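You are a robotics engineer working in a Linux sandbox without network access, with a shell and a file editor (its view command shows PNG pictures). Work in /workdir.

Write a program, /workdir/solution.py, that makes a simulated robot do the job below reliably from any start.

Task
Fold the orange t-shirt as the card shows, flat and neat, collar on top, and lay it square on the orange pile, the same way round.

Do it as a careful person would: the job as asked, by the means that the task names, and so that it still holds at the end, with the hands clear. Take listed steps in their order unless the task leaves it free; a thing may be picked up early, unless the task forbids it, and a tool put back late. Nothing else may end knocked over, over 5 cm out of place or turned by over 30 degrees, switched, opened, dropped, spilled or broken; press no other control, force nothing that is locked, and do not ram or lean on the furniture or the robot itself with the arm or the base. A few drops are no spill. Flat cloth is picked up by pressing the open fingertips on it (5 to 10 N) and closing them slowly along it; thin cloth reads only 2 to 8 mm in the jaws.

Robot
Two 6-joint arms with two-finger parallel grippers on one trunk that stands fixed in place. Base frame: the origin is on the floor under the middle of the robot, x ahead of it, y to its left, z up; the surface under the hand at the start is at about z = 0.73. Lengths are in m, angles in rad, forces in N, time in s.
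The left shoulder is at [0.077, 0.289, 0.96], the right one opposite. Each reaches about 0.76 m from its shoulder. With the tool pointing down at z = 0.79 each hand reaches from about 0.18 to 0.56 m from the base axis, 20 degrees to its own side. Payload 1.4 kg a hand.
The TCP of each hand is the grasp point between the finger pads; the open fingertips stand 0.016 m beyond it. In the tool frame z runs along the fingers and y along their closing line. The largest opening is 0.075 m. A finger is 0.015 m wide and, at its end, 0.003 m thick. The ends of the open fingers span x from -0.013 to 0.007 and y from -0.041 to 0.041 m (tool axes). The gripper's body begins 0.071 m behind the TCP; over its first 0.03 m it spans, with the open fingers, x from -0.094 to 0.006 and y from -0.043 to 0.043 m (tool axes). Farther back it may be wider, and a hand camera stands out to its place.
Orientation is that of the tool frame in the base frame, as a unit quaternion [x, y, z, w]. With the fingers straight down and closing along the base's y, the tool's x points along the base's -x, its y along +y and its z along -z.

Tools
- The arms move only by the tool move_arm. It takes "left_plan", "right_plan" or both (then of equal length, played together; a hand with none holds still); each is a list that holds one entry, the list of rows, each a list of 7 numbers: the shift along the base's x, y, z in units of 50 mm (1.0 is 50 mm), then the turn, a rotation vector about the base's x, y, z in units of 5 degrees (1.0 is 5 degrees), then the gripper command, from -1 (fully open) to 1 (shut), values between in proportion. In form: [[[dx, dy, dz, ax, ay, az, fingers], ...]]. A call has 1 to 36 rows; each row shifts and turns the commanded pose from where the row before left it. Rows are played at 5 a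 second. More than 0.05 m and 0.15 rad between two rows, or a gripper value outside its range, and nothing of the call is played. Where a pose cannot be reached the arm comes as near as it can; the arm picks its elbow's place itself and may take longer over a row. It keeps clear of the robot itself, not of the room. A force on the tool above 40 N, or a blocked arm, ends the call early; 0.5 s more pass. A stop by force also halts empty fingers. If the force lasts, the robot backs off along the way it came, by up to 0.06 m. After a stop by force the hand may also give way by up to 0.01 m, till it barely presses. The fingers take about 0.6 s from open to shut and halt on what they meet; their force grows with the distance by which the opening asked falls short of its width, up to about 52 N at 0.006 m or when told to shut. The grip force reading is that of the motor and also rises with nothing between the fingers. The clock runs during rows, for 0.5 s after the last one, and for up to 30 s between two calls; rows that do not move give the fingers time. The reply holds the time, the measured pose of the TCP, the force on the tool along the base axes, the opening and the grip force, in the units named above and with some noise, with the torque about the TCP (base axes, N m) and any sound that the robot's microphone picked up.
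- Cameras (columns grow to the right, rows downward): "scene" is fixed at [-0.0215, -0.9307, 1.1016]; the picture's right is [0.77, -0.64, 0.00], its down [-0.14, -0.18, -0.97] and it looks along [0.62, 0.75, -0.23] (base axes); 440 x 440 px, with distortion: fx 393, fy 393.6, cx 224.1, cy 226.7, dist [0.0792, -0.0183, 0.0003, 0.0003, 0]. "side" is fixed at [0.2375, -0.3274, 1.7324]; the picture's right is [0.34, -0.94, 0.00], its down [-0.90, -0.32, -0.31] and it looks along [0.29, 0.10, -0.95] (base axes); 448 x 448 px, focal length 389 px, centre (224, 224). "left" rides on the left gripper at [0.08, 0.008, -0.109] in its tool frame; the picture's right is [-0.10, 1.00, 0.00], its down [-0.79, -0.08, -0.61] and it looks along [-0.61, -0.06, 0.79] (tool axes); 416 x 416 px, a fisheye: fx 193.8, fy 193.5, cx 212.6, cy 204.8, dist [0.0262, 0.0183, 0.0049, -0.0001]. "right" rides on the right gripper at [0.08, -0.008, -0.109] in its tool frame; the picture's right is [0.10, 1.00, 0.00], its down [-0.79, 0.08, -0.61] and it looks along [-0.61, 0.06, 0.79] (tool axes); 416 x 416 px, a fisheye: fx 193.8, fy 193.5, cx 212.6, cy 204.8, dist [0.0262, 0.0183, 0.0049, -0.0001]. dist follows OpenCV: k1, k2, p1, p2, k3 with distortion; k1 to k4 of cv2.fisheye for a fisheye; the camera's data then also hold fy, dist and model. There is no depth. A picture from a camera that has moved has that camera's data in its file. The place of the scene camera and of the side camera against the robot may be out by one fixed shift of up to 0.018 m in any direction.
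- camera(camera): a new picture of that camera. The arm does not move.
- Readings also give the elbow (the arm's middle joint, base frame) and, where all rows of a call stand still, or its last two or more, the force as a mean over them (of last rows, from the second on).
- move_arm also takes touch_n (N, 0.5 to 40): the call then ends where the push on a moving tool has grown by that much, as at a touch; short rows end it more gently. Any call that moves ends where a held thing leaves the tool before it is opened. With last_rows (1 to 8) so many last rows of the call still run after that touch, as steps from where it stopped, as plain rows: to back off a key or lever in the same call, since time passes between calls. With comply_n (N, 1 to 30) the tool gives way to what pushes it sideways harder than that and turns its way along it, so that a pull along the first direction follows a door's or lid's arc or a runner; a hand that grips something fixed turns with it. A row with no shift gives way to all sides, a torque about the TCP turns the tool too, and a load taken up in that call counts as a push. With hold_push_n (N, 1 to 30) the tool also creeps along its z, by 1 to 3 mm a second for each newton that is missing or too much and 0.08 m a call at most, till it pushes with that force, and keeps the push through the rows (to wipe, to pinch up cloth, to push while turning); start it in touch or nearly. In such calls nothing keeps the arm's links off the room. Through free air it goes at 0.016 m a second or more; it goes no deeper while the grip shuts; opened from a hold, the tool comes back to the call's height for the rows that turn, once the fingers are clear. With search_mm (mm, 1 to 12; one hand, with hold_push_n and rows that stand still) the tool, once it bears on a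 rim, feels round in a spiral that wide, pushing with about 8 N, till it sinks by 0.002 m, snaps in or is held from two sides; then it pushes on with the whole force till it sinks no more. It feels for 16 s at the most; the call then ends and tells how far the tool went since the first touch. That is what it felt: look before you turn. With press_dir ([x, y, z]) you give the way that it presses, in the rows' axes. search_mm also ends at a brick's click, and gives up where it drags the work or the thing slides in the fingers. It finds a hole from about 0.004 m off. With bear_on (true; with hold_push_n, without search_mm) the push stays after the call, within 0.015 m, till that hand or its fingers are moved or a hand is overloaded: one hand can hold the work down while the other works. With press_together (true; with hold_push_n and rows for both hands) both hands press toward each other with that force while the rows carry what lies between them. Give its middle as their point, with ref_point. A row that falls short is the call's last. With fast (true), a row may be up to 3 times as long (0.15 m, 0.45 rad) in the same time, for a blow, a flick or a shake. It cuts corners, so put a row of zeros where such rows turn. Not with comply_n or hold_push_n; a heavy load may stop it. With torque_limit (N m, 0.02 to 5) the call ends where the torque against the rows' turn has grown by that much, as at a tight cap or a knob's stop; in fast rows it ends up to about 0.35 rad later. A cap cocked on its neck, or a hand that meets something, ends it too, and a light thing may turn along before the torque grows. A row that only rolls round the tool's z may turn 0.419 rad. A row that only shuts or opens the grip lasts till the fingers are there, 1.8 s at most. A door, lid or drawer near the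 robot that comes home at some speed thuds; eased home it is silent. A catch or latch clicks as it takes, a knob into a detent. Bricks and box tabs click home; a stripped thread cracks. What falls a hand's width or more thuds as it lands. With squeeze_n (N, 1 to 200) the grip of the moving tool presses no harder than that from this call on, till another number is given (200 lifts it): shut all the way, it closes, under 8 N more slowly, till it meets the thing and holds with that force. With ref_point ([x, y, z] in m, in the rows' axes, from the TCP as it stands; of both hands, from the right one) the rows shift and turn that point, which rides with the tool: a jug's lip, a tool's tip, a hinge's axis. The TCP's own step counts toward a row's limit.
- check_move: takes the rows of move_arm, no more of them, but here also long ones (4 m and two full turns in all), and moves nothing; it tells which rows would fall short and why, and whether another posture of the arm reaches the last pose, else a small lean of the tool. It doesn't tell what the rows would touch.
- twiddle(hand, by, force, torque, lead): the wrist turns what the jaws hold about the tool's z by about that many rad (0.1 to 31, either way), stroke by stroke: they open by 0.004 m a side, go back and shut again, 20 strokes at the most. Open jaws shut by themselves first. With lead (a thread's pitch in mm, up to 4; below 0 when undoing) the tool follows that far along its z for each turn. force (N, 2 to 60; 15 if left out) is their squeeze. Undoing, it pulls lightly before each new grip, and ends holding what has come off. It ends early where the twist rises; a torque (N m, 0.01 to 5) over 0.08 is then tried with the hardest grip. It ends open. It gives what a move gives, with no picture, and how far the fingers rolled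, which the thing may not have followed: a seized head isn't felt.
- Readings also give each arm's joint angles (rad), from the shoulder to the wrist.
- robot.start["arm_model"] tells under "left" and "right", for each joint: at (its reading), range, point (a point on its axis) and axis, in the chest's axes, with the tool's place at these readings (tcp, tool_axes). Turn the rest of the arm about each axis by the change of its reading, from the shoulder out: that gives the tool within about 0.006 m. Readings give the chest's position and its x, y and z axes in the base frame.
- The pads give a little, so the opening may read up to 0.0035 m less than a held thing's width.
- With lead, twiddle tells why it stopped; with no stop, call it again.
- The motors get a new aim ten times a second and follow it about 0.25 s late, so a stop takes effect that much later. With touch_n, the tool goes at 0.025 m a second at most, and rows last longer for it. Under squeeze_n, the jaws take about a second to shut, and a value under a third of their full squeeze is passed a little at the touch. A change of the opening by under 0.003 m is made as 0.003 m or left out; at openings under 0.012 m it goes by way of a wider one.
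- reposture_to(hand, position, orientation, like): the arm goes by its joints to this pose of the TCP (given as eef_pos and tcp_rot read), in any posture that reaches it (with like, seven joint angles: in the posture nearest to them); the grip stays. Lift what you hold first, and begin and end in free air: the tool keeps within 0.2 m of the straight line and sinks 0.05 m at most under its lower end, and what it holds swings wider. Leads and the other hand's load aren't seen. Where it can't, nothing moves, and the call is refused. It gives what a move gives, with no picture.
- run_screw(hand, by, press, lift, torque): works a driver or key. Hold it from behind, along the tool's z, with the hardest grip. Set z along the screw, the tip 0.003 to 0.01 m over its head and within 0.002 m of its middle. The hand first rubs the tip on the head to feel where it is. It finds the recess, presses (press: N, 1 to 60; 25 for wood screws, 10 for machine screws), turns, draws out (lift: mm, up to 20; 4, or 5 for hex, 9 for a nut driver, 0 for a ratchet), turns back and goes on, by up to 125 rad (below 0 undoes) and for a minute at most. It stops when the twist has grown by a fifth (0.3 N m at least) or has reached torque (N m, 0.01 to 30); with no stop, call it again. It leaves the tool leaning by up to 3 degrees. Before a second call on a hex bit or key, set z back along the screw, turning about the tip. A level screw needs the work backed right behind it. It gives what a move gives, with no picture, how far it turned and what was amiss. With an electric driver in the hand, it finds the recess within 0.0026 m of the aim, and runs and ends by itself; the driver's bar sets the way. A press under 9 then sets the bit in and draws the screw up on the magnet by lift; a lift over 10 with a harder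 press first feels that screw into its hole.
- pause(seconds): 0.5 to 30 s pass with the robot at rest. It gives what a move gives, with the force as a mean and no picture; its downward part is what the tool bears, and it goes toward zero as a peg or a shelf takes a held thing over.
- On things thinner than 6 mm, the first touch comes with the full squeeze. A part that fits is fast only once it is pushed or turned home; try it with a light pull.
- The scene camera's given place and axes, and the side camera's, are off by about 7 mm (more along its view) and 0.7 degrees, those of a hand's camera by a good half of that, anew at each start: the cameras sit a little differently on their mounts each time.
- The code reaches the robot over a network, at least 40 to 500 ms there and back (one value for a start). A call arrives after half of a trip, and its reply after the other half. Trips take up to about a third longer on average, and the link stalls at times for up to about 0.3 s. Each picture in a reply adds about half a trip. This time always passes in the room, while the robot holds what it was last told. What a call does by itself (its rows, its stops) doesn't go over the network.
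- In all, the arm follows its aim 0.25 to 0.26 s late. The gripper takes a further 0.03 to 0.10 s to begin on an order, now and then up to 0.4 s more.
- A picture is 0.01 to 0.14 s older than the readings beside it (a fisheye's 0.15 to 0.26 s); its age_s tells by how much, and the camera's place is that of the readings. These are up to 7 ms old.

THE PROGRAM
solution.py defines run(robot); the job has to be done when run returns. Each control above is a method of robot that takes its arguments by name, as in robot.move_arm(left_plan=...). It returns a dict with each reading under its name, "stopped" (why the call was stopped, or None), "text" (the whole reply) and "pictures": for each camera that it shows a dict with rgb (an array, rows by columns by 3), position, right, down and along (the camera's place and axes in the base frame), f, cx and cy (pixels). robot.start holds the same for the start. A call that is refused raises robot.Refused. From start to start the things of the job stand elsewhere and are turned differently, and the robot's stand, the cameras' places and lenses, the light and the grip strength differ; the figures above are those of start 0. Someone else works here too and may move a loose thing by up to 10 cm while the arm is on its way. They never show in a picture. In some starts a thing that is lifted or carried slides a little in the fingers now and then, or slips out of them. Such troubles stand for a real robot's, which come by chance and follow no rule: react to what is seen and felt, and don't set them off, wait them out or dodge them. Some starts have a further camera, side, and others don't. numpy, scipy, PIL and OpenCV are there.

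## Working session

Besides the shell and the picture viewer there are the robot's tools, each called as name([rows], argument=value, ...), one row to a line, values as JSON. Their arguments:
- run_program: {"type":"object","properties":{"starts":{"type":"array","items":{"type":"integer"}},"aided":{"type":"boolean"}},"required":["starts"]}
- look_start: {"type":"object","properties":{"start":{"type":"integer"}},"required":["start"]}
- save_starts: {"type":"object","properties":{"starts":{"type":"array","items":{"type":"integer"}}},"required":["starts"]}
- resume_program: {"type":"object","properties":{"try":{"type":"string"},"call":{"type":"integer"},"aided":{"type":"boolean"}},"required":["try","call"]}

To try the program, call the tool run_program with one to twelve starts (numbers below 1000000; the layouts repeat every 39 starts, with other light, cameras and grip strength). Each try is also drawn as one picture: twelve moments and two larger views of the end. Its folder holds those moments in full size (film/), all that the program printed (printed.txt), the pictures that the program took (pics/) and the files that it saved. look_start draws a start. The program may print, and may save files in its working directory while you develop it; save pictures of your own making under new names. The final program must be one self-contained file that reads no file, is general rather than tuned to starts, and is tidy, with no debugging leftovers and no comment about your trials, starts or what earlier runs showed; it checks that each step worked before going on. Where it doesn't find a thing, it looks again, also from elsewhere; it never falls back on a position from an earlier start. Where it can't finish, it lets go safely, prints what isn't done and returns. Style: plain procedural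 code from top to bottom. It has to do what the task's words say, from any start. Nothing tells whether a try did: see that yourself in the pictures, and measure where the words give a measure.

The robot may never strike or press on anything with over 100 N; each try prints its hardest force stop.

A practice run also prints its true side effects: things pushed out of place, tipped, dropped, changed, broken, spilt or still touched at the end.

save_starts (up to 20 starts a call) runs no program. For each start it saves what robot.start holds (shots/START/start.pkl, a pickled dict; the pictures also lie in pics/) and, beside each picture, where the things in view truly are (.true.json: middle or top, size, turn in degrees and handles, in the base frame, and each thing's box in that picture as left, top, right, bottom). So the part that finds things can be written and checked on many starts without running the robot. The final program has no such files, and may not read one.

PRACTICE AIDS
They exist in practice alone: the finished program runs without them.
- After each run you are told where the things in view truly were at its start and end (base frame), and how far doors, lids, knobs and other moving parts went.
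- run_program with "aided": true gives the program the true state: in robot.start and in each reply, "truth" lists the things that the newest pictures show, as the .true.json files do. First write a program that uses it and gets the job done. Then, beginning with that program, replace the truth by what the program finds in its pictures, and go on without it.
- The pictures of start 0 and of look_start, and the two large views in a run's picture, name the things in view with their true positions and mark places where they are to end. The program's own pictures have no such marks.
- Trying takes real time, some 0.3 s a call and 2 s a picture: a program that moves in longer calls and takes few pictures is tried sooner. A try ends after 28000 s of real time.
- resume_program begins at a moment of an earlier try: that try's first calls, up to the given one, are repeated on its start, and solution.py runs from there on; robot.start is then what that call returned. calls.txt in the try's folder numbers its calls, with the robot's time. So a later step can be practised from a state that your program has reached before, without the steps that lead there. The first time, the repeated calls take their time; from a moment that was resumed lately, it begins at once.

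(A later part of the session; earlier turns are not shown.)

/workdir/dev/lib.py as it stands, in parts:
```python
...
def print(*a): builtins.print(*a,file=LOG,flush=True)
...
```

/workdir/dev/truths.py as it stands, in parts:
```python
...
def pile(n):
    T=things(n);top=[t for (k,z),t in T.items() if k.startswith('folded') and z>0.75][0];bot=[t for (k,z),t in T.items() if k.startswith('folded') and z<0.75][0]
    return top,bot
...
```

View /tmp/a.png

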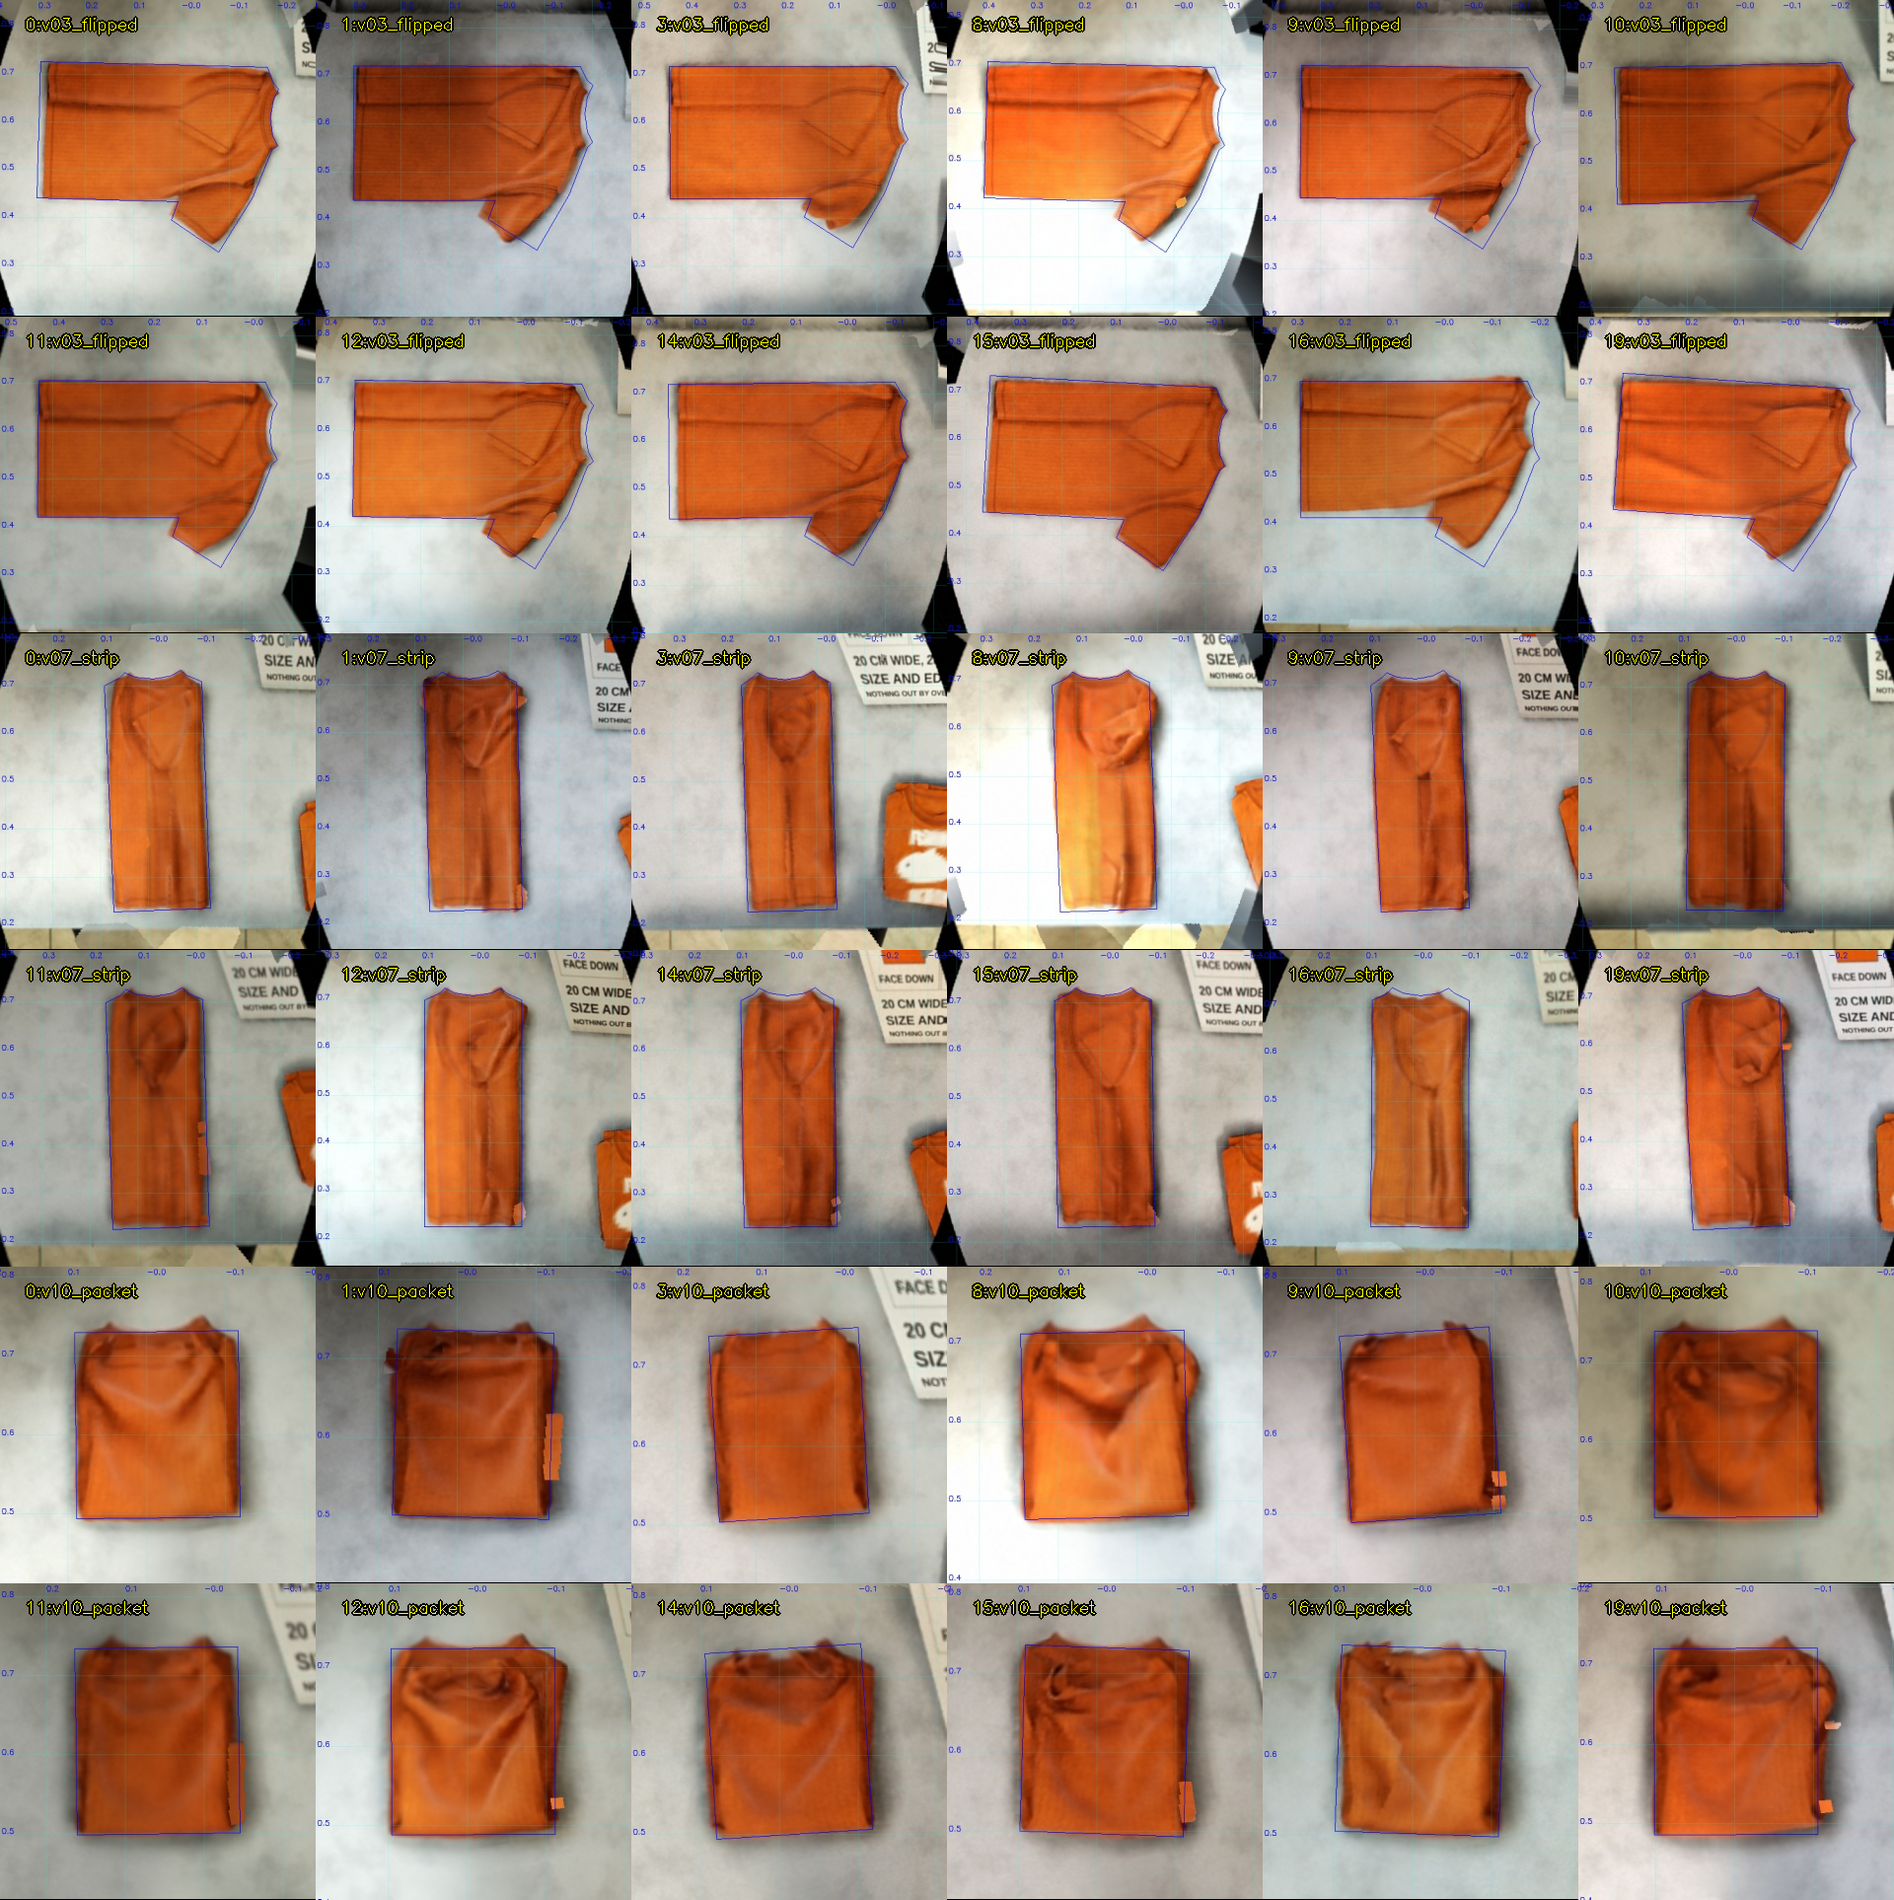

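View /tmp/b.png

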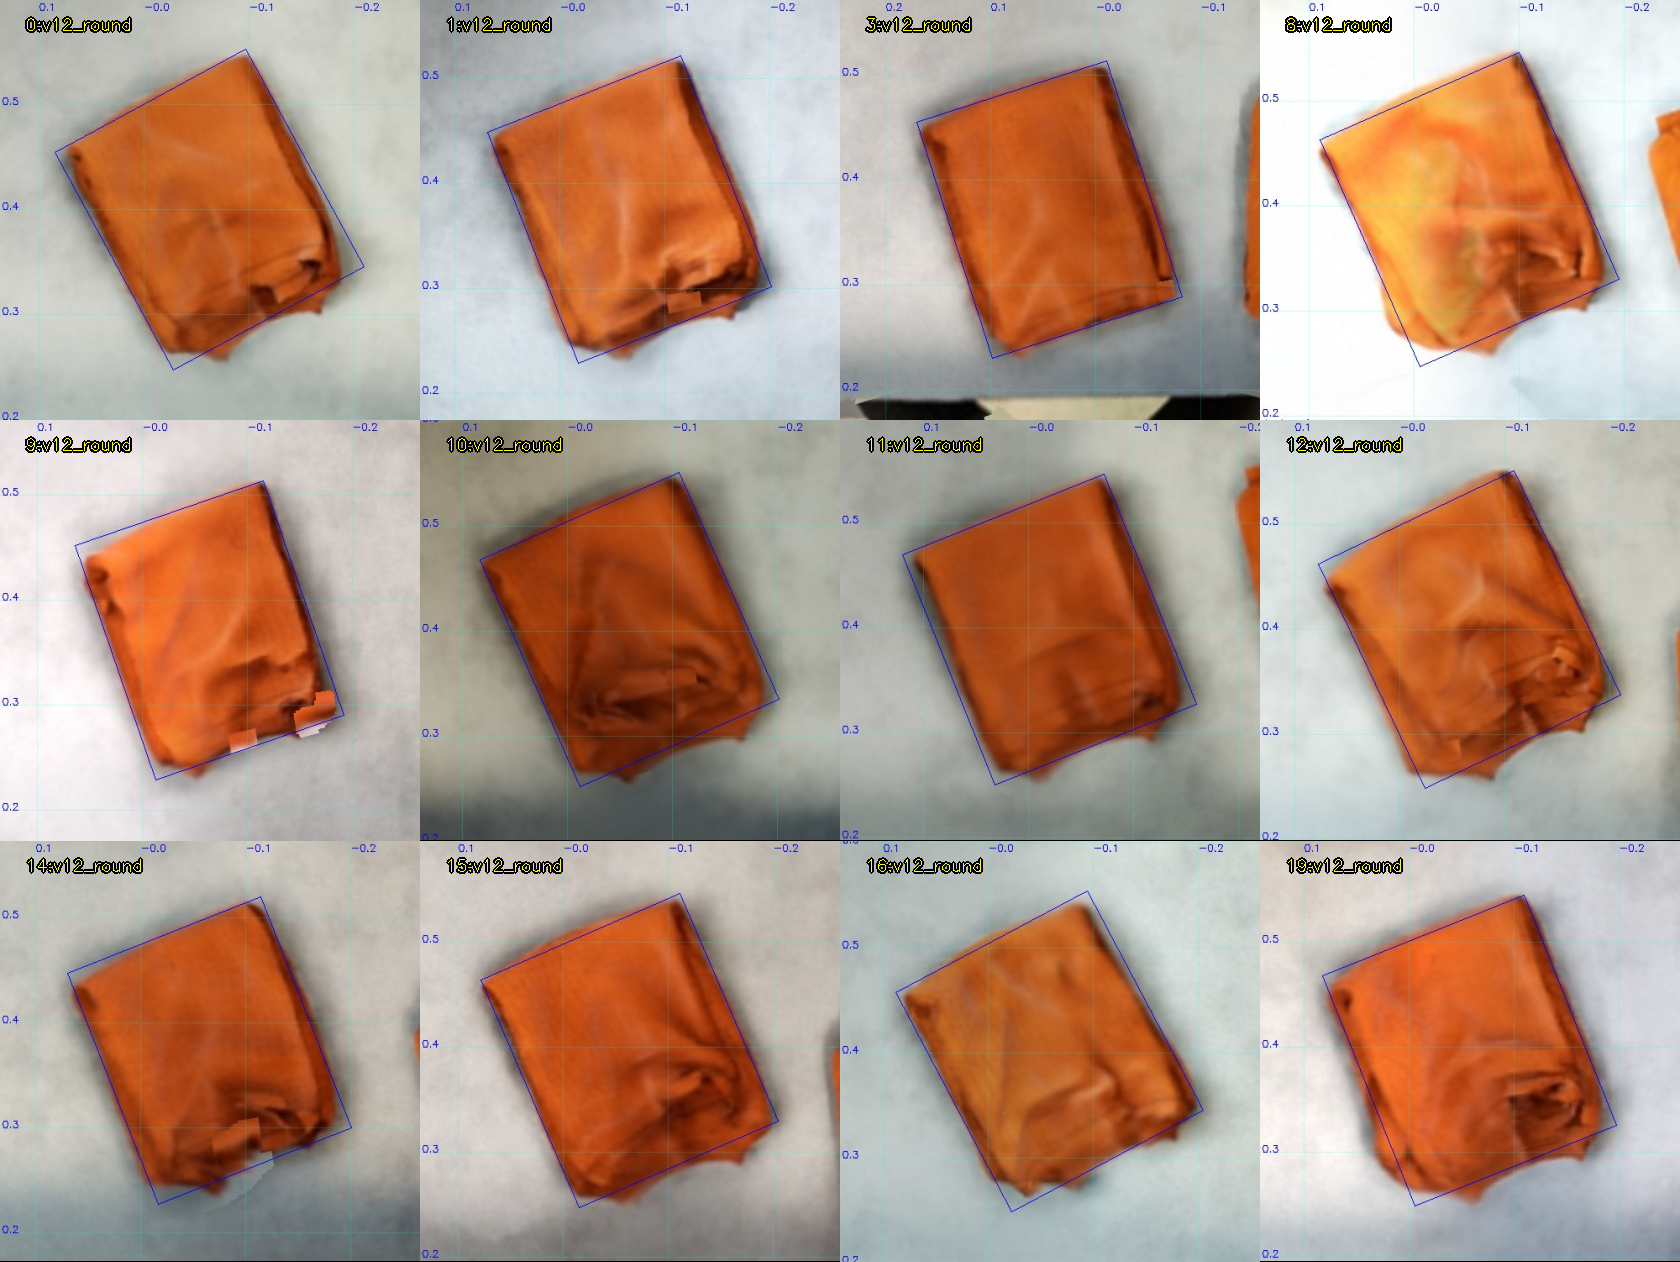

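```bash
cd /workdir && cat > dev/tl.py <<'E'
"""truth records of a run, by the picture saved before them"""
import sys,glob,re,ast,numpy as np
sys.path.insert(0,'/workdir/dev');import truths
np.set_printoptions(precision=3,suppress=True,linewidth=250)
def load(d):
    T=[ast.literal_eval(l.split('truth',1)[1].strip()) for l in open(d+'/log.txt') if l.startswith('   truth')]
    names=[re.match(r'.*v\d+_(.*)_scene.jpg',f).group(1) for f in sorted(glob.glob(d+'/v*_scene.jpg'))]
    return dict(zip(names,T))
def runs(r): return sorted(glob.glob('/workdir/runs/%s_start*'%r),key=lambda d:int(d.split('start')[1]))
def var(d): return [l.strip()[4:] for l in open(d+'/log.txt') if l.startswith('VAR')][0]
def inpile(n,P):
    t=truths.pile(n)[0];a=np.radians(t['yaw']+90);P=np.atleast_2d(np.array(P,float));R=np.array([[np.cos(a),-np.sin(a)],[np.sin(a),np.cos(a)]])
    return np.round(np.c_[(P[:,:2]-t['centre'][:2])@R,P[:,2]-0.771]*1000).astype(int).tolist()
if __name__=='__main__':
    for d in runs(sys.argv[1]):
        n=int(d.split('start')[1]);T=load(d);print(n,var(d))
        for k in sys.argv[2:]:
            t=T.get(k)
            if not t: continue
            f=(lambda P:inpile(n,P)) if k in('carry','laid','end') else (lambda P:np.round(np.atleast_2d(P)*1000).astype(int).tolist())
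            print('   ',k,'corn',str(f(t['corners'])).replace(' ',''),'own',str(f(t['own_corners'])).replace(' ',''),'neck',f(t['neck'])[0],'top',t['top_z'])
E
python3 dev/tl.py 013 Hdown packet carry end | grep -v "^$" | cut -c1-250
```

```text
0 O xe 0.695 HW 0.1015 hem 0.03 -0.014 final -0.01 0.05 0.02 0.021
    Hdown corn [[497,-109,743],[724,-97,733],[725,82,743],[494,89,741]] own [[657,-39,776],[636,15,758],[652,-80,735],[643,40,740]] neck [732, -10, 732] top 0.783
    packet corn [[497,-109,741],[718,-103,739],[725,82,743],[493,89,740]] own [[713,-39,738],[722,22,745],[652,-80,735],[642,40,740]] neck [732, -11, 732] top 0.774
    carry corn [[-118,-122,36],[-72,69,29],[-132,100,218],[-131,-121,36]] own [[-131,35,228],[-142,-22,228],[-133,52,125],[-106,-47,154]] neck [-148, 9, 226] top 1.013
    end corn [[-109,-127,15],[113,-97,11],[99,80,10],[-101,75,21]] own [[91,30,18],[103,-20,19],[-13,49,20],[1,-41,10]] neck [90, 1, 20] top 0.819
1 F xe 0.695 HW 0.097 hem 0.045 -0.018 final -0.015 0.05 0 0.018
    Hdown corn [[498,-118,749],[717,-118,731],[729,61,740],[499,73,743]] own [[670,-54,774],[651,-2,757],[650,-89,735],[618,2,750]] neck [733, -32, 732] top 0.776
    packet corn [[498,-117,748],[719,-119,731],[730,62,741],[500,73,742]] own [[724,-58,735],[701,2,757],[652,-90,735],[618,2,750]] neck [734, -32, 732] top 0.777
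    carry corn [[44,-113,78],[101,-116,82],[119,78,29],[44,85,48]] own [[74,65,32],[75,-88,46],[94,20,61],[79,-48,94]] neck [108, -17, 8] top 1.042
    end corn [[-122,-78,29],[98,-108,-2],[114,90,8],[-117,93,17]] own [[70,90,7],[44,-124,-17],[62,17,2],[18,-27,5]] neck [122, 3, 1] top 0.812
3 F xe 0.695 HW 0.093 hem 0.03 -0.006 final -0.015 0.05 0 0.018
    Hdown corn [[516,-46,747],[727,-30,738],[720,141,739],[503,135,735]] own [[658,41,767],[656,69,764],[642,-28,735],[622,88,745]] neck [727, 57, 732] top 0.777
    packet corn [[516,-46,746],[727,-31,738],[735,133,747],[503,135,735]] own [[743,46,732],[740,67,735],[642,-28,735],[621,88,745]] neck [727, 57, 731] top 0.771
    carry corn [[91,-115,94],[139,66,52],[40,77,80],[46,-93,73]] own [[85,54,33],[84,-66,39],[107,50,115],[87,-27,116]] neck [114, -30, 37] top 1.051
    end corn [[70,-121,-6],[109,72,21],[-129,80,12],[-118,-86,48]] own [[68,70,4],[68,-66,4],[37,41,20],[17,-19,15]] neck [100, -26, 2] top 0.823
8 O xe 0.68 HW 0.1015 hem 0.03 -0.014 final 0.003 0.05 0.0 0.021
    Hdown corn [[492,-68,740],[700,-52,739],[707,145,744],[476,144,739]] own [[643,-13,774],[645,85,792],[635,-11,735],[600,25,746]] neck [718, 54, 732] top 0.792
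    packet corn [[492,-68,740],[701,-52,739],[707,145,745],[476,143,738]] own [[699,-7,737],[685,74,750],[636,-11,735],[600,25,746]] neck [718, 54, 732] top 0.78
    carry corn [[-129,-107,232],[-45,-110,54],[-60,58,72],[-204,10,200]] own [[-134,63,218],[-149,-43,210],[-152,33,142],[-128,17,140]] neck [-178, -42, 202] top 1.019
    end corn [[-81,-131,6],[101,-94,14],[82,79,21],[-99,73,16]] own [[46,62,28],[70,-35,39],[-9,39,44],[-15,17,30]] neck [30, -51, 56] top 0.844
9 F xe 0.695 HW 0.093 hem 0.03 -0.014 final -0.015 0.05 0 0.012
    Hdown corn [[511,-108,751],[722,-84,735],[716,72,747],[488,80,745]] own [[656,-18,772],[640,6,767],[643,-92,737],[618,52,739]] neck [725, -10, 732] top 0.78
    packet corn [[511,-108,751],[722,-84,735],[717,72,743],[488,81,744]] own [[724,-23,735],[725,12,741],[642,-92,737],[617,52,739]] neck [726, -11, 732] top 0.775
    carry corn [[60,-98,61],[112,-97,83],[121,76,160],[48,86,65]] own [[82,38,54],[85,-46,40],[102,69,113],[96,-62,140]] neck [111, -9, 31] top 1.042
    end corn [[-149,-87,24],[65,-109,4],[87,68,13],[-145,84,19]] own [[34,36,3],[54,-51,2],[25,52,19],[-11,-54,19]] neck [87, -8, 2] top 0.814
10 O xe 0.68 HW 0.1015 hem 0.045 -0.018 final 0.003 0.05 0.02 0.021
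    Hdown corn [[509,-132,736],[729,-125,735],[735,64,745],[510,71,748]] own [[636,-61,773],[645,4,776],[656,-93,735],[648,23,740]] neck [743, -26, 732] top 0.783
    packet corn [[509,-131,735],[730,-126,735],[736,64,745],[510,70,747]] own [[683,-59,775],[717,-5,748],[657,-93,735],[648,24,741]] neck [744, -26, 732] top 0.777
    carry corn [[-147,-75,46],[-82,-99,25],[-54,89,10],[-126,136,221]] own [[-87,-93,16],[-78,1,211],[-121,106,147],[-106,30,121]] neck [-130, 52, 220] top 1.011
    end corn [[-106,-81,31],[100,-32,5],[74,133,-8],[-101,109,8]] own [[-68,-102,2],[81,-4,2],[1,99,14],[-1,47,1]] neck [60, 35, 28] top 0.822
11 O xe 0.68 HW 0.1015 hem 0.03 -0.014 final 0.003 0.04 0.02 0.021
    Hdown corn [[500,-31,745],[728,-29,736],[723,156,738],[499,162,743]] own [[663,27,777],[637,83,769],[647,3,737],[602,89,747]] neck [735, 59, 732] top 0.777
    packet corn [[500,-31,744],[728,-29,736],[723,156,738],[498,162,742]] own [[719,28,740],[720,83,735],[646,3,738],[602,88,747]] neck [735, 58, 732] top 0.771
    carry corn [[-153,-74,227],[-64,-112,47],[-76,80,48],[-129,96,223]] own [[-138,57,231],[-149,-27,229],[-133,55,149],[-104,-34,114]] neck [-150, 4, 233] top 1.021
    end corn [[-86,-126,11],[135,-80,10],[120,84,15],[-102,72,15]] own [[114,33,13],[124,-21,20],[14,46,23],[-20,-38,9]] neck [105, 0, 10] top 0.82
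12 O xe 0.68 HW 0.1015 hem 0.045 -0.018 final -0.01 0.05 0.0 0.021
    Hdown corn [[498,-105,744],[703,-120,736],[722,86,740],[489,100,738]] own [[648,-37,781],[633,30,777],[643,-69,736],[638,11,748]] neck [729, -7, 732] top 0.785
    packet corn [[497,-104,755],[703,-120,737],[722,86,740],[489,99,738]] own [[700,-36,741],[698,19,750],[643,-69,736],[639,12,749]] neck [729, -7, 732] top 0.773
    carry corn [[-122,-118,37],[-96,-118,37],[-81,86,26],[-133,97,193]] own [[-111,26,219],[-112,-28,223],[-131,51,150],[-122,-24,154]] neck [-140, -3, 222] top 1.015
    end corn [[-116,-116,4],[94,-98,10],[71,101,5],[-107,93,13]] own [[49,-20,6],[78,-18,7],[13,50,27],[9,-20,23]] neck [95, -9, 5] top 0.816
14 F xe 0.695 HW 0.097 hem 0.03 -0.006 final -0.015 0.05 0 0.012
    Hdown corn [[508,-115,738],[714,-110,735],[711,83,742],[498,77,743]] own [[648,-49,763],[642,10,761],[644,-83,735],[630,10,751]] neck [725, -7, 732] top 0.776
    packet corn [[508,-115,737],[714,-110,734],[712,83,741],[498,77,743]] own [[725,-49,745],[724,13,742],[645,-84,735],[631,10,752]] neck [726, -7, 732] top 0.773
    carry corn [[45,-98,56],[119,-93,175],[95,101,225],[45,98,76]] own [[69,49,53],[79,-65,36],[107,47,95],[80,-28,124]] neck [106, -2, 26] top 1.041
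    end corn [[-123,-93,34],[82,-96,2],[65,92,3],[-137,85,17]] own [[25,55,2],[64,-65,2],[36,32,9],[-18,-22,6]] neck [99, 14, 5] top 0.817
15 O xe 0.695 HW 0.1015 hem 0.045 -0.018 final 0.003 0.04 0.0 0.021
    Hdown corn [[498,-113,743],[725,-107,732],[731,86,740],[500,92,738]] own [[653,-58,764],[640,20,786],[659,-68,735],[638,45,739]] neck [735, -14, 732] top 0.786
    packet corn [[499,-113,741],[727,-108,732],[734,86,740],[501,92,737]] own [[719,-58,737],[705,16,740],[661,-69,735],[639,45,739]] neck [738, -14, 732] top 0.774
    carry corn [[-152,-148,99],[-19,-138,61],[-80,54,58],[-158,69,148]] own [[-124,42,195],[-152,-47,192],[-156,-67,92],[-108,-77,148]] neck [-152, -117, 151] top 1.014
    end corn [[-91,-144,12],[85,-100,24],[64,83,14],[-135,0,27]] own [[42,49,4],[66,-16,13],[-58,-82,47],[4,-71,17]] neck [-2, -129, 24] top 0.838
16 O xe 0.68 HW 0.1015 hem 0.03 -0.006 final -0.005 0.06 0.02 0.021
    Hdown corn [[505,-100,738],[707,-103,732],[723,94,745],[507,93,741]] own [[657,-65,769],[647,39,757],[646,-70,735],[642,30,739]] neck [729, 7, 739] top 0.783
    packet corn [[505,-100,738],[707,-104,732],[724,97,738],[507,93,740]] own [[724,-68,743],[738,39,742],[646,-70,735],[642,30,740]] neck [729, 7, 739] top 0.779
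    carry corn [[-74,-98,56],[-61,65,59],[-125,101,211],[-143,-86,228]] own [[-132,71,234],[-157,-49,236],[-133,58,156],[-106,-35,173]] neck [-144, -11, 225] top 1.035
    end corn [[-95,-98,16],[128,-95,-7],[103,107,11],[-84,76,21]] own [[115,68,23],[128,-32,18],[4,59,29],[12,-31,7]] neck [98, -6, 9] top 0.819
19 O xe 0.68 HW 0.1015 hem 0.03 -0.006 final -0.005 0.06 0.0 0.021
    Hdown corn [[507,-110,760],[704,-104,738],[719,88,747],[487,103,738]] own [[654,-51,775],[631,37,776],[641,-62,735],[617,-21,751]] neck [724, 1, 732] top 0.777
    packet corn [[504,-110,760],[704,-104,738],[719,88,747],[486,102,738]] own [[706,-46,736],[677,39,760],[641,-63,735],[616,-21,749]] neck [724, 1, 732] top 0.773
    carry corn [[-126,-111,209],[-79,-122,34],[-79,77,59],[-134,100,180]] own [[-122,41,237],[-102,-53,228],[-124,46,164],[-106,0,141]] neck [-137, -12, 233] top 1.022
    end corn [[-97,-124,23],[95,-98,6],[107,73,14],[-99,88,13]] own [[102,38,19],[89,-37,10],[12,51,17],[-14,6,14]] neck [51, -9, 29] top 0.819
```

```bash
cd /workdir && python3 - <<'E'
import cv2,numpy as np,glob
rows=[]
for s in (0,12,16,11):
    ims=[]
    for n in('Hdown_scene','carry_scene','carry_right','laid_scene','end_scene'):
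        im=cv2.imread(glob.glob(f'runs/013_start{s}/v*_{n}.jpg')[0])
        if n=='Hdown_scene': im=im[130:330,150:350]
        if n in('laid_scene','end_scene','carry_scene'): im=im[150:400,30:280]
        ims.append(cv2.resize(im,(385,385),interpolation=cv2.INTER_CUBIC))
    rows.append(np.hstack(ims))
cv2.imwrite('/tmp/a.png',np.vstack(rows))
E
```

```text
(no output)
```

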